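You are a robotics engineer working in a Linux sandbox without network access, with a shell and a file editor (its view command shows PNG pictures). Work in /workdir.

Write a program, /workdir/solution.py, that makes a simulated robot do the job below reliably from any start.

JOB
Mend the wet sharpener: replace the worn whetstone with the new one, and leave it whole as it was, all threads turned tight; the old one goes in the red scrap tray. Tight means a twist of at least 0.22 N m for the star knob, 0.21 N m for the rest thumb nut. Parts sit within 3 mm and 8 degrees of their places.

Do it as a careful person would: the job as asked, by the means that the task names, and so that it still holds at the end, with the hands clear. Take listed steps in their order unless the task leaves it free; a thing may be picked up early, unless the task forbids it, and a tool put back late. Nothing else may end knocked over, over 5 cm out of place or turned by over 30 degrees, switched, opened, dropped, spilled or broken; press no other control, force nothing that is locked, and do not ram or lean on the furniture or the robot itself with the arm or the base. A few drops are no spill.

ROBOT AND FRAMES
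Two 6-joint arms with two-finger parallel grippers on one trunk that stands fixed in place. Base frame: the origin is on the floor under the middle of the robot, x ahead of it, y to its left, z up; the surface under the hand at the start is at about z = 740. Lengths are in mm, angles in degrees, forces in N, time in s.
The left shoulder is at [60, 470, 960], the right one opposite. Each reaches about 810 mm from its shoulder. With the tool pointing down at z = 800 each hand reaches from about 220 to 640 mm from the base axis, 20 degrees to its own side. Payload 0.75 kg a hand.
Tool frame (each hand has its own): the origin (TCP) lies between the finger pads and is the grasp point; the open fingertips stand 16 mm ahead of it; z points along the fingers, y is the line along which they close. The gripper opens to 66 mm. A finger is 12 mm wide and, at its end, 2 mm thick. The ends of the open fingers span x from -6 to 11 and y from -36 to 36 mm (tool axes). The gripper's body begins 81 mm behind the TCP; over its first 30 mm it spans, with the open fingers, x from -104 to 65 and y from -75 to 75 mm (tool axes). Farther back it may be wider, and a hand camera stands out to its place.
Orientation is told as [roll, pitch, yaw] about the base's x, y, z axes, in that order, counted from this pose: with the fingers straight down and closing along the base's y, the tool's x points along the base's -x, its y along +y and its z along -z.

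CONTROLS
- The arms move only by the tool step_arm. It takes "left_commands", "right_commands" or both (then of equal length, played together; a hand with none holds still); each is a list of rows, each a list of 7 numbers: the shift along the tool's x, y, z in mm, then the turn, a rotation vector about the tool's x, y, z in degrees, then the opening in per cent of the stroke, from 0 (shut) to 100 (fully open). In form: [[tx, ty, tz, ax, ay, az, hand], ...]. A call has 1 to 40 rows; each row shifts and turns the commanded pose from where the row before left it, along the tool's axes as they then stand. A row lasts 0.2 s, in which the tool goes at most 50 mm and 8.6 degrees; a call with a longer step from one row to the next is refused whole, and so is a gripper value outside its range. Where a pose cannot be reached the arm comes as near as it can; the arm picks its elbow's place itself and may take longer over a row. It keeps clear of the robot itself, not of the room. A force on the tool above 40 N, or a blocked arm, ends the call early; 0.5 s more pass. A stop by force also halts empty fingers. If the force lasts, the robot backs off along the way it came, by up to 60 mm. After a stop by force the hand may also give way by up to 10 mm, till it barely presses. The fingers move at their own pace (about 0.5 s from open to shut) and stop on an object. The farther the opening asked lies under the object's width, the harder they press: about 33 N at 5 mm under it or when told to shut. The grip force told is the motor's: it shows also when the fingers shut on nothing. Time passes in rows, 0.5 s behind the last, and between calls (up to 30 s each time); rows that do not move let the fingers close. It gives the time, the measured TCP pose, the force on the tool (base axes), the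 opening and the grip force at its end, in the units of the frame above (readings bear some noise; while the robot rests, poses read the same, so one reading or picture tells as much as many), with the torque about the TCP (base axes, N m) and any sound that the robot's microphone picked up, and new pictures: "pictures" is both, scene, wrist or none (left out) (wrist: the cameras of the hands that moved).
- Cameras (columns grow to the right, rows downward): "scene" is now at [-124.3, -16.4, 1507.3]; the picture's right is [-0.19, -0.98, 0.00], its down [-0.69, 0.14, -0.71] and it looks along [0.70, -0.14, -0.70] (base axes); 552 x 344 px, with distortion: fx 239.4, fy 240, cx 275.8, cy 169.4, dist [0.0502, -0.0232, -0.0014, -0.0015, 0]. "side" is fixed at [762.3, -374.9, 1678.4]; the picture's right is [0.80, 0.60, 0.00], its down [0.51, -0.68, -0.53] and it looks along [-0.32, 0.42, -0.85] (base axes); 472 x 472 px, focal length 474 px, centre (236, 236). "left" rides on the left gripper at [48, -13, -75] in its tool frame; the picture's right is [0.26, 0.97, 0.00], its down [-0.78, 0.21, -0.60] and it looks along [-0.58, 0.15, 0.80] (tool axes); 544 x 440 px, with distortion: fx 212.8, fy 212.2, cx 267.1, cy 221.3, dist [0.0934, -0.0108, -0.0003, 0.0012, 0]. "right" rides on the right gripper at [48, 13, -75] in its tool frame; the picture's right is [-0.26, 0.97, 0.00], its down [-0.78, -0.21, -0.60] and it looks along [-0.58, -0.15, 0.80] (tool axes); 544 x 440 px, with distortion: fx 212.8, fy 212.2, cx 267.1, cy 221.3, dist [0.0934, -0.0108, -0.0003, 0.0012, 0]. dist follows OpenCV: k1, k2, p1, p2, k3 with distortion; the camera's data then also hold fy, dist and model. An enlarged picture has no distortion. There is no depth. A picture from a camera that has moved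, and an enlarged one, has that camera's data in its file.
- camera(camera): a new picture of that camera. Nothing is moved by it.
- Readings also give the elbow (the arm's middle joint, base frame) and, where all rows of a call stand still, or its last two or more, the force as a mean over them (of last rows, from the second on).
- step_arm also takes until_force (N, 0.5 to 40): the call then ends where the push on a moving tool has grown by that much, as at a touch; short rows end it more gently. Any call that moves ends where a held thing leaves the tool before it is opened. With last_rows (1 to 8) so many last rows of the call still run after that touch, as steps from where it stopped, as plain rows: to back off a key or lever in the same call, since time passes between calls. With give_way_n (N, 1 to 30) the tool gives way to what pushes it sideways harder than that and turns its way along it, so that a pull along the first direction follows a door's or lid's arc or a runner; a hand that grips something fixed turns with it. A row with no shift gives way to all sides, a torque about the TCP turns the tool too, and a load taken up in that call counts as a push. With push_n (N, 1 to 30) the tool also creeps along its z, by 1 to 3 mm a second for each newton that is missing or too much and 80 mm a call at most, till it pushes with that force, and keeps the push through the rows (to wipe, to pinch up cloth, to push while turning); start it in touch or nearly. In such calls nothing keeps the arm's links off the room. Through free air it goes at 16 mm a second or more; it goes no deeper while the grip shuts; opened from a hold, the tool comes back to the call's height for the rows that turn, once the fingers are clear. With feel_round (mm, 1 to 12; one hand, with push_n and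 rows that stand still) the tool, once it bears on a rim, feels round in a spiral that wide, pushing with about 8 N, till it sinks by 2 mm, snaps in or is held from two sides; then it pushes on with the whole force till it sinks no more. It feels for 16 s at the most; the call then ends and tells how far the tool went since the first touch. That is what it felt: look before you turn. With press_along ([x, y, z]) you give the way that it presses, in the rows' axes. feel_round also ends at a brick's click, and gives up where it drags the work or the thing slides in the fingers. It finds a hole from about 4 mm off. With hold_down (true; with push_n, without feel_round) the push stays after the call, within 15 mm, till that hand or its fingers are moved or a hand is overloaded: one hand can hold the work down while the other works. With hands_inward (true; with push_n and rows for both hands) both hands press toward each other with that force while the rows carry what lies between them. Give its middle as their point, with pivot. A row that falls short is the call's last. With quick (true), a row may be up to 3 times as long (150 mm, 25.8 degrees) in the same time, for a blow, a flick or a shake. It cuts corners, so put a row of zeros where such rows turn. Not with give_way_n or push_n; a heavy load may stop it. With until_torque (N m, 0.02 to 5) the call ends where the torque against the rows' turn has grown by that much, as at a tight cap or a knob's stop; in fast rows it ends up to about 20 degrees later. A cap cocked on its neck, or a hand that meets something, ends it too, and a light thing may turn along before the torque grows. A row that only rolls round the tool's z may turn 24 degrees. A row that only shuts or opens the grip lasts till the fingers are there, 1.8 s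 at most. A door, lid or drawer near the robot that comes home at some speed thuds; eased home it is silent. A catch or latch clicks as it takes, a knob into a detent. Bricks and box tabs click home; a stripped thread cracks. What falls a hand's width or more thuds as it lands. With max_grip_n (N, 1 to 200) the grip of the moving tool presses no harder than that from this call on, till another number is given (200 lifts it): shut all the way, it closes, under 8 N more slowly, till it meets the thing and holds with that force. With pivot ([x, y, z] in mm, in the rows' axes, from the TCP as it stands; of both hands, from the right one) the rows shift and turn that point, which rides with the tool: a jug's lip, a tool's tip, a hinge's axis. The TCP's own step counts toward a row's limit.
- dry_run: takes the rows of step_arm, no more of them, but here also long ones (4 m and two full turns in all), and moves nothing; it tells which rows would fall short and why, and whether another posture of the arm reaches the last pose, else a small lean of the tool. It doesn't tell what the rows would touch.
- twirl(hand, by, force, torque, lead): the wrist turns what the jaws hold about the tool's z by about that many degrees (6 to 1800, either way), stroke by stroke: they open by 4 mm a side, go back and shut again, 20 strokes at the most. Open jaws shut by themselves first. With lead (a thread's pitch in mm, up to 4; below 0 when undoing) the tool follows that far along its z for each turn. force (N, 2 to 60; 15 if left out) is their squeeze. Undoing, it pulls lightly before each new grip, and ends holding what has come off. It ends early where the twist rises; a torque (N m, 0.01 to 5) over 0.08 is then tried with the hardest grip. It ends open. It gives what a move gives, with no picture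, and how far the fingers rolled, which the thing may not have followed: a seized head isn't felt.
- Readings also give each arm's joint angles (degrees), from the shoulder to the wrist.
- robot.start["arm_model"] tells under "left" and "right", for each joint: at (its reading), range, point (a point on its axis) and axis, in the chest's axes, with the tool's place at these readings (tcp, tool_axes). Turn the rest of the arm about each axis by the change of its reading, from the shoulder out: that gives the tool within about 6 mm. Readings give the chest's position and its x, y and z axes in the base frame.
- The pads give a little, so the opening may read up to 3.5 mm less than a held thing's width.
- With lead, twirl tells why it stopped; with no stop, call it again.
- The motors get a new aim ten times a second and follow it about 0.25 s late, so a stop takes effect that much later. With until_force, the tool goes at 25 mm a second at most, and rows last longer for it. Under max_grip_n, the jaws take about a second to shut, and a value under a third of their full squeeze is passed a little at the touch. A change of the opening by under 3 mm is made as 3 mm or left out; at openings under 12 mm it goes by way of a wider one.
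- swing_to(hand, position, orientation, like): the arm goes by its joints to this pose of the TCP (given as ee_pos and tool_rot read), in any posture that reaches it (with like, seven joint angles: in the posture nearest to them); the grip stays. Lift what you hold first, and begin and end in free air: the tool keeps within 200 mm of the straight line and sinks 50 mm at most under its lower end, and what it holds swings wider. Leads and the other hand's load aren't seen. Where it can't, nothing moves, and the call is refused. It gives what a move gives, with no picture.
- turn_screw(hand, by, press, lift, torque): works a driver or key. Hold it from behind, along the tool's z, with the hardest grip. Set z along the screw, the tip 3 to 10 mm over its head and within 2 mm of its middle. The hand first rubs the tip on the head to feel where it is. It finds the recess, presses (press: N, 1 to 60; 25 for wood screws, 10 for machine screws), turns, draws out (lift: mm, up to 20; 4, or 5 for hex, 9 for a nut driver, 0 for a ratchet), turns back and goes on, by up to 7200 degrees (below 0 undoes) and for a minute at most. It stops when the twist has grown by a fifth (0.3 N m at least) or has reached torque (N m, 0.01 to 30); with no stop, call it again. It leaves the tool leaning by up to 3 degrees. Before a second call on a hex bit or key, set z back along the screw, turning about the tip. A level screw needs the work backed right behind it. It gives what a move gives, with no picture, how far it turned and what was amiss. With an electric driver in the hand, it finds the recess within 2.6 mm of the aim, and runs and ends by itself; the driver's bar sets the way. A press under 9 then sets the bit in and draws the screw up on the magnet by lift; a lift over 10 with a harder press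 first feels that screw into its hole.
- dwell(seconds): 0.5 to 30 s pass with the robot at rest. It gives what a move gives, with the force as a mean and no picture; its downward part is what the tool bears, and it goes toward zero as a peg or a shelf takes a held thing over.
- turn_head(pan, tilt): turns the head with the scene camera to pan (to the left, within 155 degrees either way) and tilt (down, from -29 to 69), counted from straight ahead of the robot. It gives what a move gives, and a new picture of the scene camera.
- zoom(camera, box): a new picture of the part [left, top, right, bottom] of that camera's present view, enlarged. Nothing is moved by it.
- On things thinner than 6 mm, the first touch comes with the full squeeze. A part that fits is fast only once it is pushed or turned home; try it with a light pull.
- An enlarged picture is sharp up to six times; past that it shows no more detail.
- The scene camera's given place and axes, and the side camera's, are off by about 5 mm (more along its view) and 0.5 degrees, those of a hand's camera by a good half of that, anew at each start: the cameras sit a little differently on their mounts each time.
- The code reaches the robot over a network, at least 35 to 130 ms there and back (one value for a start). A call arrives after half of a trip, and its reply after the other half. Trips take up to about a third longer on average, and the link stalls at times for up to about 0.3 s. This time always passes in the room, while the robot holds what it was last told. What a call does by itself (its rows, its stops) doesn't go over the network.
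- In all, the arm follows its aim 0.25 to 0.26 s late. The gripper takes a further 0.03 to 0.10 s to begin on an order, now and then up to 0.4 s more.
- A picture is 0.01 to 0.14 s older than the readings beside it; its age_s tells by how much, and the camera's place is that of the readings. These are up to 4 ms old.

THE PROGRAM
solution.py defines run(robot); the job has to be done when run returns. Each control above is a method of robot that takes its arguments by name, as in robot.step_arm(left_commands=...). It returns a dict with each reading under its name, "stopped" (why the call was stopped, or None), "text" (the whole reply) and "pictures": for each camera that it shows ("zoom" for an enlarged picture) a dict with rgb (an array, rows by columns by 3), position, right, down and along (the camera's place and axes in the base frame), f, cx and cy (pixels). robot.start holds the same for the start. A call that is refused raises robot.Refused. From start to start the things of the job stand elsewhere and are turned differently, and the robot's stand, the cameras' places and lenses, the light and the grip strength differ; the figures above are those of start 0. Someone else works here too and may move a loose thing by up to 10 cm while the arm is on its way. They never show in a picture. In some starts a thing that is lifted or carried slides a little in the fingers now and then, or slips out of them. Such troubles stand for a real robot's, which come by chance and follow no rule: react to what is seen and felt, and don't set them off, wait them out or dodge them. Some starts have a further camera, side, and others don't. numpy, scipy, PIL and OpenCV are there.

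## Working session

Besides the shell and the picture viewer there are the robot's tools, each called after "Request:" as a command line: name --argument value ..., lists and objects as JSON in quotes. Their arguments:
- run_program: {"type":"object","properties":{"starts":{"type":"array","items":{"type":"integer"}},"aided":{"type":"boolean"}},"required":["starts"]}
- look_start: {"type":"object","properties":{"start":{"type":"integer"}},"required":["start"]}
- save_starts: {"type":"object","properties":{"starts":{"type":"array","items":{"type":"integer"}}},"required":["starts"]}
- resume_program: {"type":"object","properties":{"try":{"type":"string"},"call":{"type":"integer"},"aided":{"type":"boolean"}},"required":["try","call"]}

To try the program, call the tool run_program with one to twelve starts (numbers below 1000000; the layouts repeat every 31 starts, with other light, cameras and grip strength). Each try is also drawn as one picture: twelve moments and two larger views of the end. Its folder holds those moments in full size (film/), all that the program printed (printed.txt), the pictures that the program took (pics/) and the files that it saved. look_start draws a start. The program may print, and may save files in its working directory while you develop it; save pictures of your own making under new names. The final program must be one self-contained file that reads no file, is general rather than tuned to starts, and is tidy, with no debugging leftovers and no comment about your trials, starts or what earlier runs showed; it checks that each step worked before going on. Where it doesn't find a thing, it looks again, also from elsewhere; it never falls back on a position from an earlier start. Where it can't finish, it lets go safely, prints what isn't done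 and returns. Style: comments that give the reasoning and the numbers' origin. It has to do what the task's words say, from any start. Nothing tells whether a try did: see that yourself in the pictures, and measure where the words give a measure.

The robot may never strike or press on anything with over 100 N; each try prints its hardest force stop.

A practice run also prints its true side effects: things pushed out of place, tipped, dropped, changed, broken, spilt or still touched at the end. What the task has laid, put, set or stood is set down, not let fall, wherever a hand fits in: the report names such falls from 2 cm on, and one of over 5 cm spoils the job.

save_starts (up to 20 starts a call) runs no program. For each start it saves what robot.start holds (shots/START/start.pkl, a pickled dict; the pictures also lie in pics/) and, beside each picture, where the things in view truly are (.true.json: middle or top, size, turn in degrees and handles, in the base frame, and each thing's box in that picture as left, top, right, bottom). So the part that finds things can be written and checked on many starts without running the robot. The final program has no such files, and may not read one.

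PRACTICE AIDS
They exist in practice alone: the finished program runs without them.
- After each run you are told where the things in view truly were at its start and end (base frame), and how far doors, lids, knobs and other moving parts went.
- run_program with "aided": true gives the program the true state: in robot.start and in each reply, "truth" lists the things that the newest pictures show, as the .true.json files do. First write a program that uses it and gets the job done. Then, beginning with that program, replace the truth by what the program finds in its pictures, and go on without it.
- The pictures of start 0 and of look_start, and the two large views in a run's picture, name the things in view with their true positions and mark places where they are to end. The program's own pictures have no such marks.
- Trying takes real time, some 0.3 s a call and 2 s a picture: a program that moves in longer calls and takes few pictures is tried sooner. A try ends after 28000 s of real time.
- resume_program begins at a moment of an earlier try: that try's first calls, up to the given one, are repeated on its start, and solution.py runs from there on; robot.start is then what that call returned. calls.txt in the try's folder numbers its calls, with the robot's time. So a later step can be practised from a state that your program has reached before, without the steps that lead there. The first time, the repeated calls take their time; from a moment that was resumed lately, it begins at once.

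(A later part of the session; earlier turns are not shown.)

Request:
run_program --starts '[120,121,122,123,124,125,126,127,128,132,133,136]' --aided true

```text
start 120: the program ran to its end; ended at 1632 s after 984 calls; force stops 0; side effects: none; picture: runs/036_start120/film.png
truly, at the start (base frame, mm): new whetstone middle [450.0, 175.0, 774.0], turned -90.0 degrees; stone flange middle [365.0, -100.0, 864.0], turned -90.0 degrees; tool rest middle [318.0, -100.0, 874.0], turned -90.0 degrees; drip feeder middle [457.0, -100.0, 891.0], turned -90.0 degrees; star knob middle [365.0, -100.0, 881.0], turned -90.0 degrees; rest thumb nut middle [318.0, -5.0, 881.0], turned -90.0 degrees; rest thumb nut middle [318.0, -195.0, 881.0], turned -90.0 degrees; worn whetstone middle [365.0, -100.0, 847.0], turned -90.0 degrees; red scrap tray top [435.0, -375.0, 756.0], turned 90.0 degrees; wet sharpener middle [390.0, -100.0, 820.0], turned -90.0 degrees; sharpener board middle [395.0, -100.0, 752.0], turned -90.0 degrees; red scrap tray middle [435.0, -375.0, 763.0], turned -90.0 degrees
truly, at the end (base frame, mm): new whetstone middle [364.0, -99.0, 847.0], turned -34.0 degrees; stone flange middle [365.0, -100.0, 864.0], turned 118.0 degrees; tool rest middle [318.0, -99.0, 874.0], turned -90.0 degrees; drip feeder middle [458.0, -99.0, 891.0], turned -90.0 degrees; star knob middle [365.0, -100.0, 881.0], turned -39.0 degrees; rest thumb nut middle [318.0, -5.0, 881.0], turned -45.0 degrees; rest thumb nut middle [318.0, -195.0, 881.0], turned -65.0 degrees; worn whetstone middle [435.0, -376.0, 766.0], turned -29.0 degrees; red scrap tray top [435.0, -375.0, 756.0], turned 90.0 degrees; green boot sock middle [425.0, 558.0, 743.0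], its own corners (two of the hem, then the upper outer ends) [[253.0, 603.0, 746.0], [426.0, 472.0, 741.0], [613.0, 566.0, 742.0], [574.0, 637.0, 745.0]], the middle of its top edge [412.0, 570.0, 742.0], 100% lying open; red scrap tray middle [435.0, -375.0, 763.0], turned -90.0 degrees; green boot sock middle [425.0, 686.0, 743.0], its own corners (two of the hem, then the upper outer ends) [[253.0, 731.0, 746.0], [426.0, 600.0, 741.0], [613.0, 694.0, 742.0], [574.0, 765.0, 745.0]], the middle of its top edge [412.0, 698.0, 742.0], 100% lying open
39 Trying to take off the drip feeder: stopped in row 5 (right hand): the held thing left the tool; the commanded pose is now the measured one.
489 Trying to fit the new stone: forced drop.
690 Trying to fit the tool rest: forced drop.
984 END t 1632.1 wall 2288 cpu 94

start 121: the program ran to its end; ended at 963 s after 474 calls; force stops 0; side effects: worn stone was dropped, not set down; picture: runs/036_start121/film.png
truly, at the start (base frame, mm): new whetstone middle [550.0, 175.0, 774.0], turned -90.0 degrees; stone flange middle [465.0, -100.0, 864.0], turned -90.0 degrees; tool rest middle [418.0, -100.0, 874.0], turned -90.0 degrees; drip feeder middle [557.0, -100.0, 891.0], turned -90.0 degrees; star knob middle [465.0, -100.0, 881.0], turned -90.0 degrees; rest thumb nut middle [418.0, -5.0, 881.0], turned -90.0 degrees; rest thumb nut middle [418.0, -195.0, 881.0], turned -90.0 degrees; worn whetstone middle [465.0, -100.0, 847.0], turned -90.0 degrees; red scrap tray top [535.0, -375.0, 756.0], turned 90.0 degrees; wet sharpener middle [490.0, -100.0, 820.0], turned -90.0 degrees; red scrap tray middle [535.0, -375.0, 763.0], turned -90.0 degrees; sharpener board middle [495.0, -100.0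, 752.0], turned -90.0 degrees
truly, at the end (base frame, mm): new whetstone middle [550.0, 175.0, 774.0], turned -90.0 degrees; stone flange middle [368.0, -284.0, 759.0], turned 30.0 degrees; tool rest middle [417.0, -375.0, 761.0], turned -90.0 degrees; drip feeder middle [365.0, -441.0, 788.0], turned -180.0 degrees; star knob middle [580.0, -160.0, 840.0], turned 129.0 degrees; rest thumb nut middle [369.0, 170.0, 760.0], turned -28.0 degrees; rest thumb nut middle [367.0, -331.0, 760.0], turned -27.0 degrees; worn whetstone middle [505.0, -238.0, 814.0], turned -40.0 degrees; red scrap tray top [535.0, -375.0, 756.0], turned 90.0 degrees; green boot sock middle [525.0, 558.0, 743.0], its own corners (two of the hem, then the upper outer ends) [[353.0, 603.0, 746.0], [526.0, 472.0, 741.0], [713.0, 566.0, 742.0], [674.0, 636.0, 745.0]], the middle of its top edge [512.0, 570.0, 742.0], 100% lying open; red scrap tray middle [535.0, -375.0, 763.0], turned -90.0 degrees; green boot sock middle [525.0, 686.0, 743.0], its own corners (two of the hem, then the upper outer ends) [[353.0, 731.0, 746.0], [526.0, 600.0, 741.0], [713.0, 694.0, 742.0], [674.0, 764.0, 745.0]], the middle of its top edge [512.0, 698.0, 742.0], 100% lying open
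142 Trying to take off the left thumb nut: it is not between the fingers.
389 Trying to take off the star knob: forced drop.
446 Trying to put the worn stone in the scrap tray: forced drop.
454 Trying to put the worn stone in the scrap tray: the worn stone is not to be seen.
459 Trying to put the worn stone in the scrap tray: the worn stone is not to be seen.
464 Trying to put the worn stone in the scrap tray: the worn stone is not to be seen.
469 Trying to put the worn stone in the scrap tray: the worn stone is not to be seen.
474 Trying to put the worn stone in the scrap tray: the worn stone is not to be seen.
474 Giving up: no attempt worked. Not done: put the worn stone in the scrap tray; fit the new stone; fit the stone flange; fit and tighten the star knob; fit the tool rest; fit and tighten the right thumb nut; fit and tighten the left thumb nut; fit the drip feeder.
474 END t 952.2 wall 1422 cpu 192

start 122: the program ran to its end; ended at 1560 s after 1003 calls; force stops 0; side effects: none; picture: runs/036_start122/film.png
truly, at the start (base frame, mm): new whetstone middle [450.0, 325.0, 774.0], turned -90.0 degrees; stone flange middle [365.0, 50.0, 864.0], turned -90.0 degrees; tool rest middle [318.0, 50.0, 874.0], turned -90.0 degrees; drip feeder middle [457.0, 50.0, 891.0], turned -90.0 degrees; star knob middle [365.0, 50.0, 881.0], turned -90.0 degrees; rest thumb nut middle [318.0, 145.0, 881.0], turned -90.0 degrees; rest thumb nut middle [318.0, -45.0, 881.0], turned -90.0 degrees; worn whetstone middle [365.0, 50.0, 847.0], turned -90.0 degrees; red scrap tray top [435.0, -225.0, 756.0], turned 90.0 degrees; wet sharpener middle [390.0, 50.0, 820.0], turned -90.0 degrees; sharpener board middle [395.0, 50.0, 752.0], turned -90.0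 degrees; red scrap tray middle [435.0, -225.0, 763.0], turned -90.0 degrees; sharpener leaflet middle [670.0, 133.0, 873.0], turned -93.0 degrees
truly, at the end (base frame, mm): new whetstone middle [365.0, 50.0, 847.0], turned -31.0 degrees; stone flange middle [365.0, 50.0, 864.0], turned -89.0 degrees; tool rest middle [319.0, 49.0, 874.0], turned -90.0 degrees; drip feeder middle [458.0, 49.0, 891.0], turned -90.0 degrees; star knob middle [365.0, 50.0, 881.0], turned -40.0 degrees; rest thumb nut middle [318.0, 145.0, 881.0], turned -46.0 degrees; rest thumb nut middle [318.0, -45.0, 881.0], turned -110.0 degrees; worn whetstone middle [436.0, -226.0, 766.0], turned -44.0 degrees; red scrap tray top [435.0, -225.0, 756.0], turned 90.0 degrees; green boot sock middle [425.0, 708.0, 743.0], its own corners (two of the hem, then the upper outer ends) [[253.0, 753.0, 746.0], [426.0, 622.0, 741.0], [613.0, 716.0, 742.0], [574.0, 786.0, 745.0]], the middle of its top edge [412.0, 720.0, 742.0], 100% lying open
287 Trying to take off the tool rest: forced drop.
552 Trying to fit and tighten the star knob: forced drop.
847 Trying to fit and tighten the left thumb nut: forced drop.
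1003 END t 1560.0 wall 2298 cpu 74

start 123: the program ran to its end; ended at 1594 s after 1017 calls; force stops 0; side effects: none; picture: runs/036_start123/film.png
truly, at the start (base frame, mm): new whetstone middle [550.0, 125.0, 774.0], turned -90.0 degrees; stone flange middle [465.0, -150.0, 864.0], turned -90.0 degrees; tool rest middle [418.0, -150.0, 874.0], turned -90.0 degrees; drip feeder middle [557.0, -150.0, 891.0], turned -90.0 degrees; star knob middle [465.0, -150.0, 881.0], turned -90.0 degrees; rest thumb nut middle [418.0, -55.0, 881.0], turned -90.0 degrees; rest thumb nut middle [418.0, -245.0, 881.0], turned -90.0 degrees; worn whetstone middle [465.0, -150.0, 847.0], turned -90.0 degrees; red scrap tray top [535.0, -425.0, 756.0], turned 90.0 degrees; wet sharpener middle [490.0, -150.0, 820.0], turned -90.0 degrees; sharpener board middle [495.0, -150.0, 752.0], turned -90.0 degrees; red scrap tray middle [535.0, -425.0, 763.0], turned -90.0 degrees
truly, at the end (base frame, mm): new whetstone middle [466.0, -150.0, 847.0], turned 24.0 degrees; stone flange middle [465.0, -150.0, 864.0], turned -92.0 degrees; tool rest middle [419.0, -150.0, 874.0], turned -90.0 degrees; drip feeder middle [557.0, -150.0, 891.0], turned -90.0 degrees; star knob middle [465.0, -150.0, 881.0], turned -39.0 degrees; rest thumb nut middle [418.0, -55.0, 881.0], turned -109.0 degrees; rest thumb nut middle [418.0, -245.0, 881.0], turned -44.0 degrees; worn whetstone middle [536.0, -425.0, 766.0], turned -31.0 degrees; red scrap tray top [535.0, -425.0, 756.0], turned 90.0 degrees; green boot sock middle [525.0, 508.0, 743.0], its own corners (two of the hem, then the upper outer ends) [[353.0, 553.0, 746.0], [526.0, 422.0, 741.0], [713.0, 516.0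, 742.0], [674.0, 586.0, 745.0]], the middle of its top edge [512.0, 520.0, 742.0], 100% lying open; green boot sock middle [525.0, 636.0, 743.0], its own corners (two of the hem, then the upper outer ends) [[353.0, 681.0, 746.0], [526.0, 550.0, 741.0], [713.0, 644.0, 742.0], [674.0, 714.0, 745.0]], the middle of its top edge [512.0, 648.0, 742.0], 100% lying open; red scrap tray middle [535.0, -425.0, 763.0], turned -90.0 degrees
436 Trying to take off the stone flange: forced drop.
513 Trying to fit the new stone: forced drop.
1017 END t 1593.9 wall 2228 cpu 54

start 124: the program ran to its end; ended at 896 s after 533 calls; force stops 0; side effects: none; picture: runs/036_start124/film.png
truly, at the start (base frame, mm): new whetstone middle [500.0, 325.0, 774.0], turned -90.0 degrees; stone flange middle [415.0, 50.0, 864.0], turned -90.0 degrees; tool rest middle [368.0, 50.0, 874.0], turned -90.0 degrees; drip feeder middle [507.0, 50.0, 891.0], turned -90.0 degrees; star knob middle [415.0, 50.0, 881.0], turned -90.0 degrees; rest thumb nut middle [368.0, 145.0, 881.0], turned -90.0 degrees; rest thumb nut middle [368.0, -45.0, 881.0], turned -90.0 degrees; worn whetstone middle [415.0, 50.0, 847.0], turned -90.0 degrees; red scrap tray top [485.0, -225.0, 756.0], turned 90.0 degrees; wet sharpener middle [440.0, 50.0, 820.0], turned -90.0 degrees; sharpener board middle [445.0, 50.0, 752.0], turned -90.0 degrees; red scrap tray middle [485.0, -225.0, 763.0], turned -90.0 degrees
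truly, at the end (base frame, mm): new whetstone middle [415.0, 50.0, 847.0], turned -32.0 degrees; stone flange middle [415.0, 50.0, 864.0], turned -88.0 degrees; tool rest middle [366.0, 325.0, 761.0], turned -90.0 degrees; drip feeder middle [490.0, 144.0, 863.0], turned -68.0 degrees; star knob middle [492.0, -10.0, 837.0], turned -62.0 degrees; rest thumb nut middle [319.0, 320.0, 760.0], turned -26.0 degrees; rest thumb nut middle [315.0, -181.0, 760.0], turned -26.0 degrees; worn whetstone middle [487.0, -225.0, 766.0], turned -29.0 degrees; red scrap tray top [485.0, -225.0, 756.0], turned 90.0 degrees; green boot sock middle [475.0, 708.0, 743.0], its own corners (two of the hem, then the upper outer ends) [[303.0, 753.0, 746.0], [476.0, 622.0, 741.0], [663.0, 716.0, 742.0], [624.0, 786.0, 745.0]], the middle of its top edge [462.0, 720.0, 742.0], 100% lying open
48 Trying to take off the drip feeder: forced drop.
370 Trying to take off the star knob: forced drop.
485 Trying to fit the stone flange: forced drop.
532 Giving up: neither hand can bring the star knob to its place. Not done: fit and tighten the star knob; fit the tool rest; fit and tighten the right thumb nut; fit and tighten the left thumb nut; fit the drip feeder.
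533 END t 895.8 wall 1229 cpu 70

start 125: the program ran to its end; ended at 1929 s after 1043 calls; force stops 1, the hardest at 40 N; side effects: none; picture: runs/036_start125/film.png
truly, at the start (base frame, mm): new whetstone middle [550.0, 175.0, 774.0], turned -90.0 degrees; stone flange middle [465.0, -100.0, 864.0], turned -90.0 degrees; tool rest middle [418.0, -100.0, 874.0], turned -90.0 degrees; drip feeder middle [557.0, -100.0, 891.0], turned -90.0 degrees; star knob middle [465.0, -100.0, 881.0], turned -90.0 degrees; rest thumb nut middle [418.0, -5.0, 881.0], turned -90.0 degrees; rest thumb nut middle [418.0, -195.0, 881.0], turned -90.0 degrees; worn whetstone middle [465.0, -100.0, 847.0], turned -90.0 degrees; red scrap tray top [535.0, -375.0, 756.0], turned 90.0 degrees; wet sharpener middle [490.0, -100.0, 820.0], turned -90.0 degrees; sharpener board middle [495.0, -100.0, 752.0], turned -90.0 degrees
truly, at the end (base frame, mm): new whetstone middle [464.0, -100.0, 847.0], turned -45.0 degrees; stone flange middle [465.0, -100.0, 864.0], turned -60.0 degrees; tool rest middle [417.0, -374.0, 761.0], turned -90.0 degrees; drip feeder middle [341.0, -463.0, 788.0], turned -90.0 degrees; star knob middle [375.0, -51.0, 844.0], turned 70.0 degrees; rest thumb nut middle [367.0, 170.0, 760.0], turned 47.0 degrees; rest thumb nut middle [368.0, -331.0, 760.0], turned -103.0 degrees; worn whetstone middle [537.0, -375.0, 766.0], turned -30.0 degrees; red scrap tray top [535.0, -375.0, 756.0], turned 90.0 degrees; green boot sock middle [525.0, 558.0, 743.0], its own corners (two of the hem, then the upper outer ends) [[353.0, 603.0, 746.0], [526.0, 472.0, 741.0], [713.0, 566.0, 742.0], [674.0, 636.0, 745.0]], the middle of its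 top edge [512.0, 570.0, 742.0], 100% lying open; red scrap tray middle [535.0, -375.0, 763.0], turned -90.0 degrees; green boot sock middle [525.0, 686.0, 743.0], its own corners (two of the hem, then the upper outer ends) [[353.0, 731.0, 746.0], [526.0, 600.0, 741.0], [713.0, 694.0, 742.0], [674.0, 764.0, 745.0]], the middle of its top edge [512.0, 698.0, 742.0], 100% lying open
51 Trying to take off the drip feeder: forced drop.
164 Trying to take off the left thumb nut: it has slipped out of the fingers.
195 Trying to take off the left thumb nut: it has slipped out of the fingers.
264 Trying to take off the left thumb nut: it has not come up its thread.
274 Trying to take off the left thumb nut: it is not on its thread.
605 Trying to take off the star knob: forced drop.
636 Trying to take off the stone flange: forced drop.
789 Trying to fit and tighten the star knob: forced drop.
812 Trying to fit and tighten the star knob: something holds the hand back.
1042 Giving up: neither hand can bring the star knob to its place. Not done: fit and tighten the star knob; fit the tool rest; fit and tighten the right thumb nut; fit and tighten the left thumb nut; fit the drip feeder.
1043 END t 1928.7 wall 2630 cpu 433

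start 126: the program ran to its end; ended at 1698 s after 1081 calls; force stops 0; side effects: none; picture: runs/036_start126/film.png
truly, at the start (base frame, mm): new whetstone middle [500.0, 275.0, 774.0], turned -90.0 degrees; stone flange middle [415.0, 0.0, 864.0], turned -90.0 degrees; tool rest middle [368.0, 0.0, 874.0], turned -90.0 degrees; drip feeder middle [507.0, 0.0, 891.0], turned -90.0 degrees; star knob middle [415.0, 0.0, 881.0], turned -90.0 degrees; rest thumb nut middle [368.0, 95.0, 881.0], turned -90.0 degrees; rest thumb nut middle [368.0, -95.0, 881.0], turned -90.0 degrees; worn whetstone middle [415.0, 0.0, 847.0], turned -90.0 degrees; red scrap tray top [485.0, -275.0, 756.0], turned 90.0 degrees; wet sharpener middle [440.0, 0.0, 820.0], turned -90.0 degrees; sharpener board middle [445.0, 0.0, 752.0], turned -90.0 degrees; red scrap tray middle [485.0, -275.0, 763.0], turned -90.0 degrees
truly, at the end (base frame, mm): new whetstone middle [415.0, 0.0, 847.0], turned -31.0 degrees; stone flange middle [416.0, 0.0, 864.0], turned -89.0 degrees; tool rest middle [368.0, 1.0, 874.0], turned -90.0 degrees; drip feeder middle [507.0, 1.0, 891.0], turned -90.0 degrees; star knob middle [415.0, 0.0, 881.0], turned -37.0 degrees; rest thumb nut middle [368.0, 95.0, 881.0], turned -18.0 degrees; rest thumb nut middle [368.0, -95.0, 881.0], turned -36.0 degrees; worn whetstone middle [484.0, -275.0, 766.0], turned -27.0 degrees; red scrap tray top [485.0, -275.0, 756.0], turned 90.0 degrees; green boot sock middle [475.0, 658.0, 743.0], its own corners (two of the hem, then the upper outer ends) [[303.0, 703.0, 746.0], [476.0, 572.0, 741.0], [663.0, 666.0, 742.0], [624.0, 736.0, 745.0]], the middle of its top edge [462.0, 670.0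, 742.0], 100% lying open; green boot sock middle [475.0, 786.0, 743.0], its own corners (two of the hem, then the upper outer ends) [[303.0, 831.0, 746.0], [476.0, 700.0, 741.0], [663.0, 794.0, 742.0], [624.0, 864.0, 745.0]], the middle of its top edge [462.0, 798.0, 742.0], 100% lying open
247 Trying to take off the right thumb nut: forced drop.
739 Trying to fit and tighten the right thumb nut: forced drop.
875 Trying to fit and tighten the left thumb nut: stopped in row 11 (left hand): the held thing left the tool; the commanded pose is now the measured one.
1081 END t 1697.5 wall 2451 cpu 72

start 127: the program ran to its end; ended at 1211 s after 564 calls; force stops 0; side effects: none; picture: runs/036_start127/film.png
truly, at the start (base frame, mm): new whetstone middle [500.0, 375.0, 774.0], turned -90.0 degrees; stone flange middle [415.0, 100.0, 864.0], turned -90.0 degrees; tool rest middle [368.0, 100.0, 874.0], turned -90.0 degrees; drip feeder middle [507.0, 100.0, 891.0], turned -90.0 degrees; star knob middle [415.0, 100.0, 881.0], turned -90.0 degrees; rest thumb nut middle [368.0, 195.0, 881.0], turned -90.0 degrees; rest thumb nut middle [368.0, 5.0, 881.0], turned -90.0 degrees; worn whetstone middle [415.0, 100.0, 847.0], turned -90.0 degrees; red scrap tray top [485.0, -175.0, 756.0], turned 90.0 degrees; wet sharpener middle [440.0, 100.0, 820.0], turned -90.0 degrees; red scrap tray middle [485.0, -175.0, 763.0], turned -90.0 degrees; sharpener board middle [445.0, 100.0, 752.0], turned -90.0 degrees
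truly, at the end (base frame, mm): new whetstone middle [500.0, 375.0, 774.0], turned -90.0 degrees; stone flange middle [415.0, 100.0, 864.0], turned -90.0 degrees; tool rest middle [366.0, 375.0, 761.0], turned -90.0 degrees; drip feeder middle [313.0, 441.0, 788.0], turned 0.0 degrees; star knob middle [528.0, 186.0, 837.0], turned 25.0 degrees; rest thumb nut middle [316.0, 370.0, 760.0], turned -30.0 degrees; rest thumb nut middle [317.0, 332.0, 760.0], turned -135.0 degrees; worn whetstone middle [415.0, 100.0, 847.0], turned -90.0 degrees; red scrap tray top [485.0, -175.0, 756.0], turned 90.0 degrees; green boot sock middle [475.0, 758.0, 743.0], its own corners (two of the hem, then the upper outer ends) [[303.0, 803.0, 746.0], [476.0, 672.0, 741.0], [663.0, 766.0, 742.0], [624.0, 836.0, 745.0]], the middle of its top edge [462.0, 770.0, 742.0], 100% lying open
146 Trying to take off the left thumb nut: forced drop.
371 Trying to take off the star knob: forced drop.
396 Trying to take off the star knob: out of reach.
430 Trying to take off the star knob: out of reach.
469 Trying to take off the star knob: out of reach.
518 Trying to take off the star knob: it does not lie where it was seen.
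563 Trying to take off the star knob: it does not lie where it was seen.
563 Giving up: no attempt worked. Not done: take off the star knob; take off the stone flange; put the worn stone in the scrap tray; fit the new stone; fit the stone flange; fit and tighten the star knob; fit the tool rest; fit and tighten the right thumb nut; fit and tighten the left thumb nut; fit the drip feeder.
564 END t 1211.2 wall 1577 cpu 148

start 128: the program ran to its end; ended at 1634 s after 731 calls; force stops 0; side effects: none; picture: runs/036_start128/film.png
truly, at the start (base frame, mm): new whetstone middle [500.0, 125.0, 774.0], turned -90.0 degrees; stone flange middle [415.0, -150.0, 864.0], turned -90.0 degrees; tool rest middle [368.0, -150.0, 874.0], turned -90.0 degrees; drip feeder middle [507.0, -150.0, 891.0], turned -90.0 degrees; star knob middle [415.0, -150.0, 881.0], turned -90.0 degrees; rest thumb nut middle [368.0, -55.0, 881.0], turned -90.0 degrees; rest thumb nut middle [368.0, -245.0, 881.0], turned -90.0 degrees; worn whetstone middle [415.0, -150.0, 847.0], turned -90.0 degrees; red scrap tray top [485.0, -425.0, 756.0], turned 90.0 degrees; wet sharpener middle [440.0, -150.0, 820.0], turned -90.0 degrees; green boot sock middle [475.0, 508.0, 743.0], its own corners (two of the hem, then the upper outer ends) [[303.0, 553.0, 746.0], [476.0, 422.0, 741.0], [663.0, 516.0, 742.0], [624.0, 586.0, 745.0]], the middle of its top edge [462.0, 520.0, 742.0], 100% lying open; sharpener board middle [445.0, -150.0, 752.0], turned -90.0 degrees; green boot sock middle [475.0, 636.0, 743.0], its own corners (two of the hem, then the upper outer ends) [[303.0, 681.0, 746.0], [476.0, 550.0, 741.0], [663.0, 644.0, 742.0], [624.0, 714.0, 745.0]],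 the middle of its top edge [462.0, 648.0, 742.0], 100% lying open; red scrap tray middle [485.0, -425.0, 763.0], turned -90.0 degrees
truly, at the end (base frame, mm): new whetstone middle [472.0, -5.0, 810.0], turned -59.0 degrees; stone flange middle [320.0, -334.0, 759.0], turned 29.0 degrees; tool rest middle [367.0, -429.0, 761.0], turned -90.0 degrees; drip feeder middle [314.0, -491.0, 788.0], turned -180.0 degrees; star knob middle [470.0, -9.0, 762.0], turned 144.0 degrees; rest thumb nut middle [317.0, -419.0, 760.0], turned 61.0 degrees; rest thumb nut middle [317.0, -382.0, 760.0], turned -9.0 degrees; worn whetstone middle [487.0, -426.0, 766.0], turned -17.0 degrees; red scrap tray top [485.0, -425.0, 756.0], turned 90.0 degrees; green boot sock middle [475.0, 508.0, 743.0], its own corners (two of the hem, then the upper outer ends) [[303.0, 553.0, 746.0], [476.0, 422.0, 741.0], [663.0, 516.0, 742.0], [624.0, 586.0, 745.0]], the middle of its top edge [462.0, 520.0, 742.0], 100% lying open; red scrap tray middle [485.0, -425.0, 763.0], turned -90.0 degrees; green boot sock middle [475.0, 636.0, 743.0], its own corners (two of the hem, then the upper outer ends) [[303.0, 681.0, 746.0], [476.0, 550.0, 741.0], [663.0, 644.0, 742.0], [624.0, 714.0, 745.0]], the middle of its top edge [462.0, 648.0, 742.0], 100% lying open
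277 Trying to take off the tool rest: forced drop.
294 Trying to take off the tool rest: the fingers came down on something.
306 Trying to take off the tool rest: it is not between the fingers.
318 Trying to take off the tool rest: it is not between the fingers.
339 Trying to take off the tool rest: the fingers came down on something.
458 Trying to take off the star knob: forced drop.
549 Trying to take off the star knob: it is not between the fingers.
558 Trying to take off the star knob: out of reach.
699 Trying to fit the new stone: forced drop.
708 Trying to fit the new stone: the new stone is not to be seen.
714 Trying to fit the new stone: the new stone is not to be seen.
719 Trying to fit the new stone: the new stone is not to be seen.
725 Trying to fit the new stone: the new stone is not to be seen.
731 Trying to fit the new stone: the new stone is not to be seen.
731 Giving up: no attempt worked. Not done: fit the new stone; fit the stone flange; fit and tighten the star knob; fit the tool rest; fit and tighten the right thumb nut; fit and tighten the left thumb nut; fit the drip feeder.
731 END t 1627.9 wall 2552 cpu 673

start 132: the program ran to its end; ended at 1596 s after 1049 calls; force stops 0; side effects: none; picture: runs/036_start132/film.png
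truly, at the start (base frame, mm): new whetstone middle [550.0, 225.0, 774.0], turned -90.0 degrees; stone flange middle [465.0, -50.0, 864.0], turned -90.0 degrees; tool rest middle [418.0, -50.0, 874.0], turned -90.0 degrees; drip feeder middle [557.0, -50.0, 891.0], turned -90.0 degrees; star knob middle [465.0, -50.0, 881.0], turned -90.0 degrees; rest thumb nut middle [418.0, 45.0, 881.0], turned -90.0 degrees; rest thumb nut middle [418.0, -145.0, 881.0], turned -90.0 degrees; worn whetstone middle [465.0, -50.0, 847.0], turned -90.0 degrees; red scrap tray top [535.0, -325.0, 756.0], turned 90.0 degrees; wet sharpener middle [490.0, -50.0, 820.0], turned -90.0 degrees; sharpener board middle [495.0, -50.0, 752.0], turned -90.0 degrees; red scrap tray middle [535.0, -325.0, 763.0], turned -90.0 degrees
truly, at the end (base frame, mm): new whetstone middle [465.0, -50.0, 847.0], turned -45.0 degrees; stone flange middle [465.0, -50.0, 864.0], turned -105.0 degrees; tool rest middle [418.0, -50.0, 874.0], turned -90.0 degrees; drip feeder middle [556.0, -50.0, 891.0], turned -90.0 degrees; star knob middle [465.0, -50.0, 881.0], turned -38.0 degrees; rest thumb nut middle [418.0, 45.0, 881.0], turned 11.0 degrees; rest thumb nut middle [418.0, -145.0, 881.0], turned -70.0 degrees; worn whetstone middle [536.0, -325.0, 766.0], turned -29.0 degrees; red scrap tray top [535.0, -325.0, 756.0], turned 90.0 degrees; green boot sock middle [525.0, 608.0, 743.0], its own corners (two of the hem, then the upper outer ends) [[353.0, 653.0, 746.0], [526.0, 522.0, 741.0], [713.0, 616.0, 742.0], [674.0, 686.0, 745.0]], the middle of its top edge [512.0, 620.0, 742.0], 100% lying open; green boot sock middle [525.0, 736.0, 743.0], its own corners (two of the hem, then the upper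 outer ends) [[353.0, 781.0, 746.0], [526.0, 650.0, 741.0], [713.0, 744.0, 742.0], [674.0, 814.0, 745.0]], the middle of its top edge [512.0, 748.0, 742.0], 100% lying open; red scrap tray middle [535.0, -325.0, 763.0], turned -90.0 degrees
479 Trying to fit the new stone: forced drop.
728 Trying to fit and tighten the right thumb nut: forced drop.
1049 END t 1595.6 wall 2259 cpu 55

start 133: the program ran to its end; ended at 779 s after 427 calls; force stops 0; side effects: none; picture: runs/036_start133/film.png
truly, at the start (base frame, mm): new whetstone middle [450.0, 175.0, 774.0], turned -90.0 degrees; stone flange middle [365.0, -100.0, 864.0], turned -90.0 degrees; tool rest middle [318.0, -100.0, 874.0], turned -90.0 degrees; drip feeder middle [457.0, -100.0, 891.0], turned -90.0 degrees; star knob middle [365.0, -100.0, 881.0], turned -90.0 degrees; rest thumb nut middle [318.0, -5.0, 881.0], turned -90.0 degrees; rest thumb nut middle [318.0, -195.0, 881.0], turned -90.0 degrees; worn whetstone middle [365.0, -100.0, 847.0], turned -90.0 degrees; red scrap tray top [435.0, -375.0, 756.0], turned 90.0 degrees; wet sharpener middle [390.0, -100.0, 820.0], turned -90.0 degrees; sharpener board middle [395.0, -100.0, 752.0], turned -90.0 degrees; red scrap tray middle [435.0, -375.0, 763.0], turned -90.0 degrees; sharpener leaflet middle [696.0, -121.0, 873.0], turned -96.0 degrees
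truly, at the end (base frame, mm): new whetstone middle [450.0, 175.0, 774.0], turned -90.0 degrees; stone flange middle [365.0, -100.0, 864.0], turned -90.0 degrees; tool rest middle [318.0, -375.0, 761.0], turned -90.0 degrees; drip feeder middle [262.0, -483.0, 788.0], turned 1.0 degrees; star knob middle [437.0, -155.0, 846.0], turned -152.0 degrees; rest thumb nut middle [270.0, 166.0, 760.0], turned -29.0 degrees; rest thumb nut middle [267.0, -332.0, 760.0], turned -106.0 degrees; worn whetstone middle [365.0, -100.0, 847.0], turned -90.0 degrees; red scrap tray top [435.0, -375.0, 756.0], turned 90.0 degrees; green boot sock middle [425.0, 558.0, 743.0], its own corners (two of the hem, then the upper outer ends) [[253.0, 603.0, 746.0], [426.0, 472.0, 741.0], [613.0, 566.0, 742.0], [574.0, 636.0, 745.0]], the middle of its top edge [412.0, 570.0, 742.0], 100% lying open; red scrap tray middle [435.0, -375.0, 763.0], turned -90.0 degrees; green boot sock middle [425.0, 686.0, 743.0], its own corners (two of the hem, then the upper outer ends) [[253.0, 731.0, 746.0], [426.0, 600.0, 741.0], [613.0, 694.0, 742.0], [574.0, 764.0, 745.0]], the middle of its top edge [412.0, 698.0, 742.0], 100% lying open
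271 Trying to take off the tool rest: stopped in row 3 (right hand): the held thing left the tool; the commanded pose is now the measured one.
297 Trying to take off the tool rest: forced drop.
419 Trying to take off the star knob: forced drop.
426 Giving up: neither hand can bring the star knob to its place. Not done: take off the star knob; take off the stone flange; put the worn stone in the scrap tray; fit the new stone; fit the stone flange; fit and tighten the star knob; fit the tool rest; fit and tighten the right thumb nut; fit and tighten the left thumb nut; fit the drip feeder.
427 END t 779.2 wall 1177 cpu 127

start 136: the program ran to its end; ended at 1936 s after 1140 calls; force stops 0; side effects: none; picture: runs/036_start136/film.png
truly, at the start (base frame, mm): new whetstone middle [450.0, 225.0, 774.0], turned -90.0 degrees; stone flange middle [365.0, -50.0, 864.0], turned -90.0 degrees; tool rest middle [318.0, -50.0, 874.0], turned -90.0 degrees; drip feeder middle [457.0, -50.0, 891.0], turned -90.0 degrees; star knob middle [365.0, -50.0, 881.0], turned -90.0 degrees; rest thumb nut middle [318.0, 45.0, 881.0], turned -90.0 degrees; rest thumb nut middle [318.0, -145.0, 881.0], turned -90.0 degrees; worn whetstone middle [365.0, -50.0, 847.0], turned -90.0 degrees; red scrap tray top [435.0, -325.0, 756.0], turned 90.0 degrees; wet sharpener middle [390.0, -50.0, 820.0], turned -90.0 degrees; red scrap tray middle [435.0, -325.0, 763.0], turned -90.0 degrees; sharpener board middle [395.0, -50.0, 752.0], turned -90.0 degrees
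truly, at the end (base frame, mm): new whetstone middle [366.0, -51.0, 847.0], turned -32.0 degrees; stone flange middle [365.0, -50.0, 864.0], turned -91.0 degrees; tool rest middle [318.0, -50.0, 874.0], turned -90.0 degrees; drip feeder middle [501.0, -50.0, 891.0], turned 90.0 degrees; star knob middle [365.0, -50.0, 881.0], turned -38.0 degrees; rest thumb nut middle [318.0, 45.0, 881.0], turned -44.0 degrees; rest thumb nut middle [318.0, -145.0, 881.0], turned -50.0 degrees; worn whetstone middle [435.0, -327.0, 766.0], turned -29.0 degrees; red scrap tray top [435.0, -325.0, 756.0], turned 90.0 degrees; green boot sock middle [425.0, 608.0, 743.0], its own corners (two of the hem, then the upper outer ends) [[253.0, 653.0, 746.0], [426.0, 522.0, 741.0], [613.0, 616.0, 742.0], [574.0, 686.0, 745.0]], the middle of its top edge [412.0, 620.0, 742.0], 100% lying open; green boot sock middle [425.0, 736.0, 743.0], its own corners (two of the hem, then the upper outer ends) [[253.0, 781.0, 746.0], [426.0, 650.0, 741.0], [613.0, 744.0, 742.0], [574.0, 814.0, 745.0]], the middle of its top edge [412.0, 748.0, 742.0], 100% lying open; red scrap tray middle [435.0, -325.0, 763.0], turned -90.0 degrees
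43 Trying to take off the drip feeder: forced drop.
363 Trying to take off the star knob: forced drop.
617 Trying to fit and tighten the star knob: forced drop.
670 Trying to fit and tighten the star knob: it is not between the fingers.
698 Trying to fit and tighten the star knob: out of reach.
1140 END t 1936.4 wall 2672 cpu 155
```

```bash
cd /workdir; grep -n -i "feeder" runs/036_start136/dbg.txt | cut -c1-330 | head -50; cat t/pics.py
```

```text
27:  21 ===== 5 take off the drip feeder t 67.6 wall 98 cpu 18
30:  23   seen drip feeder 0.93 90 [113.82   0.05 102.63] err [-0.   0.  -0.1] yaw 0.1/0.0 tilt 0.3/0
34:  32   seen drip feeder 0.96 162 [113.63   0.13 102.8 ] err [-0.2  0.   0. ] yaw 0.1/0.0 tilt 0.3/0
36:  35   took drip feeder 49.0 33.2 [-15.93   0.    52.87]
38:  41 DROPPED drip feeder [  79.38 -100.14  210.27] 7 18
39:  43 !!! Trying to take off the drip feeder: forced drop.
42:  48   cands drip feeder cpu 14 [(88, 0.99, [89.0, -94.0, 74.0], 3), (11, 0.34, [49.0, -99.0, 74.0], 5), (5, 0.25, [50.0, 2.0, 109.0], 3)] TRUE [([70.0, -87.0, 114.0], 3)]
45:  50   cands drip feeder cpu 3 [(67, 0.85, [90.0, -93.0, 75.0], 3), (16, 0.49, [93.0, -62.0, 99.0], 91), (10, 0.39, [139.0, -107.0, 101.0], 89)] TRUE [([70.0, -87.0, 114.0], 3)]
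46:  50   seen drip feeder 0.85 79.0 [ 89.63 -92.85  75.18] err [ 41.9 -13.8  -3.7] yaw 160.7/-19.0 tilt 2.7/3 BAD
560:1096 ===== 18 fit the drip feeder t 1855.3 wall 2576 cpu 149
564:1099   seen drip feeder 0.85 104 [ 90.84 -91.76  75.28] err [ 41.7 -13.6  -3.6] yaw 160.5/-19.0 tilt 2.9/3 BAD
568:1108   cands drip feeder cpu 4 [(143, 0.85, [89.0, -93.0, 76.0], 3), (19, 0.49, [57.0, -84.0, 99.0], 90), (12, 0.37, [54.0, -87.0, 105.0], 93)] TRUE [([71.0, -87.0, 114.0], 3)]
569:1108   seen drip feeder 0.84 163 [ 92.25 -91.22  75.98] err [ 42.3 -13.2  -2.4] yaw 161.2/-19.0 tilt 3.0/3 BAD
571:1112   took drip feeder 49.2 33.1 [-3.3  -0.   54.96]
575:1117   held drip feeder 0.86 179 [ 2.34  0.72 -0.11 -1.49  2.01  0.45]  err [-44.1   0.3  -2.1] yaw -0.8/180.0 tilt 2.5/3 BAD
578:1121   held drip feeder 0.83 173 [ 0.05 -0.03  0.05  0.02  0.09 -0.04]  err [-44.2  -0.3  -2.3] yaw 0.0/181.0 tilt 2.4/3 BAD
583:1139   seen drip feeder 0.86 105 [114.04  -0.33 103.58] err [-43.9  -0.5   0.8] yaw 0.7/180.0 tilt 0.2/0 BAD
# pics.py RUN call... [RUN call...]: whole pictures with the believed parts drawn
exec(open('/workdir/t/inhand.py').read().split("if __name__")[0])
ims=[];lab=[]
for it in sys.argv[1:]:
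    if 'start' in it: L={e['call']:e for e in load(it)}; run=it; continue
    k=min(L,key=lambda c:abs(c-int(it))); e=L[k]; b,v,Q,riders=scene_of(e)
    ims.append(draw(e['pic']['rgb'],v,[p for p in b.parts if p.pose is not None and not p.untouched and p.name!=e.get('held')],riders+[SHARPENER],zoom=1) if os.environ.get('DRAW') else e['pic']['rgb']); lab.append(f'{run[-2:]} {k}')
sheet(ims,3,labels=lab)
```

```bash
cd /workdir; for s in 124 133; do echo "== $s"; grep -v -e "look " -e settle -e " roll " -e slide runs/036_start$s/dbg.txt | tail -32 | cut -c1-300; done
```

```text
== 124
 451   took new stone 39.6 33.0 [  7.68 -45.    23.96]
 455   travel [ 30.  34. 130.] tilt 24 yaw -45 miss [-1.52  0.99 -4.31  0.55  0.52  0.04] bias [-0.08 -0.51  0.16  0.29  0.2  -0.41] play [ 0.06  0.05 -0.06 -0.09 -0.01 -0.07]
 456   held new stone 0.66 112 [ 1.62  1.1  -0.04  0.13 -0.19 -0.12]  err [ 0.1  0.6 -0.4] yaw -44.8/58.0 tilt 1.2/1
 458   held new stone 0.85 144 [-0.09  0.08 -0.02 -0.06 -0.46  0.06]  err [ 0.2 -0.1 -0.4] yaw -44.9/58.0 tilt 0.9/0
 469   seen new stone 0.88 136 [ 0.53  0.19 84.47] err [ 0.4  0.3 -0.5] yaw -45.0/58.0 tilt 0.9/0
 469 ===== 13 fit the stone flange t 809.1 wall 1111 cpu 64
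 471   travel [-93. 185.  47.] tilt 0 yaw 15 miss [ 1.72  0.72  1.59 -0.28 -0.42  0.21] bias [-0.03 -0.42  0.17  0.23  0.22 -0.25] play [ 0.03  0.06 -0.04 -0.09  0.01 -0.06]
 472   seen stone flange 0.92 110 [-95.31 184.1   -0.35] err [ 0.6  0.1 -0.4] yaw 15.1/31.0 tilt 0.5/0
 476   seen stone flange 0.91 118 [-95.34 184.02  -0.03] err [ 0.6 -0.  -0. ] yaw 15.1/31.0 tilt 0.4/0
 479   took stone flange 24.3 33.0 [ 2.6   0.   20.36]
 483 TEXT heard: thud
 483 DROPPED stone flange [-91.84 185.84 159.11] 9 18
 485 !!! Trying to fit the stone flange: forced drop.
 489   travel [-94. 185. 177.] tilt 0 yaw -60 miss [-0.46  0.    1.68 -0.4  -0.29 -0.22] bias [-0.01 -0.16  0.1   0.15  0.22 -0.13] play [ 0.03  0.03 -0.03 -0.07  0.01 -0.06]
 490   cands stone flange cpu 1 [(54, 0.88, [-95.0, 186.0, -1.0], 1), (7, 0.32, [-35.0, 193.0, 8.0], 2), (5, 0.29, [-97.0, 267.0, 17.0], 1)] TRUE [([-95.0, 186.0, 7.0], 0)]
 491   travel [-95. 186.  94.] tilt 0 yaw -60 miss [-0.83  0.87  0.33 -0.1  -0.07  0.35] bias [-0.01 -0.08  0.01  0.14  0.29 -0.24] play [ 0.03  0.02 -0.02 -0.07  0.02 -0.07]
 492   cands stone flange cpu 1 [(90, 0.98, [-95.0, 186.0, -2.0], 1)] TRUE [([-95.0, 186.0, 7.0], 0)]
 492   seen stone flange 0.98 92.0 [-94.89 185.53  -1.62] err [ 0.  -0.5 -1.6] yaw -0.0/31.0 tilt 0.7/0
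 494   travel [-93. 186.  46.] tilt 0 yaw 15 miss [-0.25 -0.66 -1.33 -0.02  0.19  0.2 ] bias [-0.02 -0.14  0.09  0.12  0.24 -0.27] play [ 0.03  0.03 -0.03 -0.06  0.02 -0.06]
 495   seen stone flange 0.92 110 [-95.27 186.36  -0.55] err [-0.3  0.3 -0.6] yaw 15.0/31.0 tilt 0.5/0
 499   seen stone flange 0.87 111 [-95.2  186.42  -0.37] err [-0.2  0.4 -0.4] yaw 15.0/31.0 tilt 0.3/0
 504   took stone flange 24.3 33.3 [ 1.92  0.   22.  ]
 507   travel [  2.  -1. 170.] tilt 0 yaw -15 miss [ 0.23  0.3   0.02 -0.01 -0.05 -0.3 ] bias [-0.03 -0.23  0.11  0.04  0.42  0.03] play [ 0.02  0.04 -0.03 -0.03  0.02 -0.03]
 508   held stone flange 0.83 100 [-0.31  0.26  0.45  0.03 -0.79 -0.  ]  err [ 1.2  0.3 -1. ] yaw -14.8/2.0 tilt 0.9/0
 510   held stone flange 0.78 94 [ 0.26 -0.07  0.05  0.05  0.53  0.  ]  err [ 0.1  0.3 -1. ] yaw -14.9/1.0 tilt 0.5/1
 532   seen stone flange 0.91 97 [  0.63  -0.3  104.52] err [ 0.6 -0.3 -0.5] yaw -14.9/2.0 tilt 0.4/0
 532 ===== 14 fit and tighten the star knob t 888.4 wall 1220 cpu 68
 532   plan star knob cpu 0 lie [0. 0. 1.] None
 532   plan star knob cpu 0 lie [0. 0. 1.] None
 532 !!! Giving up: neither hand can bring the star knob to its place. Not done: fit and tighten the star knob; fit the tool rest; fit and tighten the right thumb nut; fit and tighten the left thumb nut; fit the drip feeder.
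 533   travel [-156.  494.  288.] tilt 3 yaw 1 miss [-0.45  1.37 -1.11 -0.21  0.37  0.3 ] bias [ 0.17 -0.02 -0.17 -0.04  0.51  0.04] play [ 0.04  0.13  0.01 -0.08  0.06  0.01]
 533 !!! END t 895.8 wall 1229 cpu 70
== 133
 304   travel [  -8. -172.  180.] tilt 0 yaw 60 miss [-0.98 -0.37  0.81  0.34 -0.   -0.02] bias [ 0.18 -0.28  0.48 -0.22  0.04  0.32] play [ 0.03  0.01  0.02 -0.07 -0.12  0.1 ]
 305   cands tool rest cpu 2 [(158, 0.96, [-15.0, -174.0, 59.0], 22), (16, 0.3, [-7.0, -171.0, 55.0], 23), (11, 0.26, [-11.0, -192.0, 60.0], 9)] TRUE [([-15.0, -176.0, 67.0], 19)]
 305   seen tool rest 0.96 164.17 [ -14.53 -174.28   59.36] err [-0.9 -1.7  1.4] yaw -1.9/1.0 tilt 21.9/19
 306   travel [ -18. -190.  112.] tilt 22 yaw 91 miss [-0.23 -0.21 -1.09  0.05  0.46 -0.27] bias [ 0.18 -0.32  0.5  -0.26 -0.09  0.12] play [ 0.04 -0.02  0.01 -0.06 -0.12  0.1 ]
 307   seen tool rest 0.86 189 [ -14.39 -174.83   59.36] err [-0.8 -2.   1.5] yaw -2.0/1.0 tilt 20.8/19
 307   seen scrap tray 0.96 49 [  70.32 -274.61    0.14] err [0.3 0.4 0.1] yaw -0.2/0.0 tilt 0.2/0
 312   seen tool rest 0.89 243 [ -13.96 -172.85   58.29] err [-0.5 -0.   0.4] yaw -2.2/1.0 tilt 21.4/19
 317   took tool rest 5.4 32.7 [-6.08  0.   26.81]
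 321   travel [ -48. -281.  113.] tilt 0 yaw 90 miss [-0.79  0.69 -1.12  0.16  0.02 -0.23] bias [ 0.16 -0.33  0.25 -0.21  0.14  0.14] play [ 0.04 -0.03  0.05 -0.03 -0.07  0.09]
 322   held tool rest 0.86 162 [-0.35 -0.17 -0.57  0.3   0.08  0.12]  err [-0.  -0.1  0.3] yaw 0.1/0.0 tilt 0.5/0
 322   seen scrap tray 1.0 37 [  71.35 -275.7     0.11] err [ 1.3 -0.7  0.1] yaw 0.0/0.0 tilt 0.3/0
 334   seen tool rest 0.93 214 [ -46.99 -275.02    0.66] err [-0.1  0.   1.4] yaw 0.1/0.0 tilt 0.5/0
 334 ===== 9 take off the star knob t 616.5 wall 945 cpu 113
 335   travel [  0.   0. 174.] tilt 0 yaw 36 miss [-0.39  0.08  1.43  0.1  -0.21 -0.09] bias [ 0.09 -0.14  0.2  -0.14  0.13 -0.02] play [ 0.04 -0.04  0.04 -0.06 -0.08  0.1 ]
 336   seen star knob 0.89 49 [ -0.02  -0.07 118.92] err [-0.  -0.1  0.4] yaw -17.5/0.0 tilt 0.3/0
 403   seen star knob 0.93 56 [  0.09   0.07 126.52] err [0.1 0.  0. ] yaw -28.8/61.0 tilt 0.2/0
 404   travel [  2.   1. 182.] tilt 0 yaw 25 miss [ 0.51  0.63  2.44  0.11  0.03 -0.12] bias [ 0.12 -0.28  0.34 -0.07 -0.04 -0.09] play [ 0.04 -0.03  0.06 -0.11 -0.08  0.05]
 405   seen star knob 0.98 54 [  0.07   0.15 126.42] err [ 0.1  0.2 -0.1] yaw 115.2/61.0 tilt 0.1/0
 409   seen star knob 0.91 63 [  0.09   0.2  126.29] err [ 0.1  0.2 -0.2] yaw 115.3/61.0 tilt 0.2/0
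 412   took star knob 33.9 32.8 [ 2.27  0.   22.08]
 417 DROPPED star knob [ 24.39 -12.42 171.31] 8 24
 419 !!! Trying to take off the star knob: forced drop.
 423   travel [ 23. -14. 290.] tilt 0 yaw 60 miss [-0.32  0.32  1.54  0.22  0.02  0.22] bias [ 0.12 -0.24  0.34 -0.15  0.    0.  ] play [ 0.04 -0.02  0.07 -0.08 -0.05  0.08]
 424   cands star knob cpu 5 [(20, 0.85, [65.0, -53.0, 90.0], 1), (17, 0.64, [67.0, -52.0, 112.0], 176), (16, 0.71, [75.0, -57.0, 96.0], 173)] TRUE [([72.0, -55.0, 94.0], 137)]
 425   travel [ 64. -52. 163.] tilt 0 yaw 120 miss [ 1.62 -0.25  1.15 -0.05 -0.22  0.05] bias [ 0.14 -0.23  0.43 -0.12 -0.06  0.03] play [ 0.05 -0.02  0.06 -0.09 -0.06  0.08]
 426   cands star knob cpu 2 [(57, 0.89, [78.0, -60.0, 103.0], 139), (28, 0.79, [73.0, -51.0, 82.0], 19), (24, 0.68, [66.0, -58.0, 84.0], 21)] TRUE [([72.0, -55.0, 94.0], 137)]
 426   seen star knob 0.89 63.33 [ 77.76 -59.91 102.71] err [ 0.2 -0.8  0.8] yaw 124.5/-62.0 tilt 41.4/137
 426   plan star knob cpu 0 lie [ 0.64 -0.17 -0.75] None
 426   plan star knob cpu 0 lie [ 0.64 -0.17 -0.75] None
 426 !!! Giving up: neither hand can bring the star knob to its place. Not done: take off the star knob; take off the stone flange; put the worn stone in the scrap tray; fit the new stone; fit the stone flange; fit and tighten the star knob; fit the tool rest; fit and tighten the right thumb nut; fi
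 427   travel [-103. -438.  288.] tilt 3 yaw -6 miss [-0.27  0.5  -0.92 -0.1   0.19  0.18] bias [ 0.08 -0.17  0.34 -0.05 -0.04  0.01] play [ 0.04 -0.02  0.06 -0.09 -0.06  0.08]
 427 !!! END t 779.2 wall 1177 cpu 127
```

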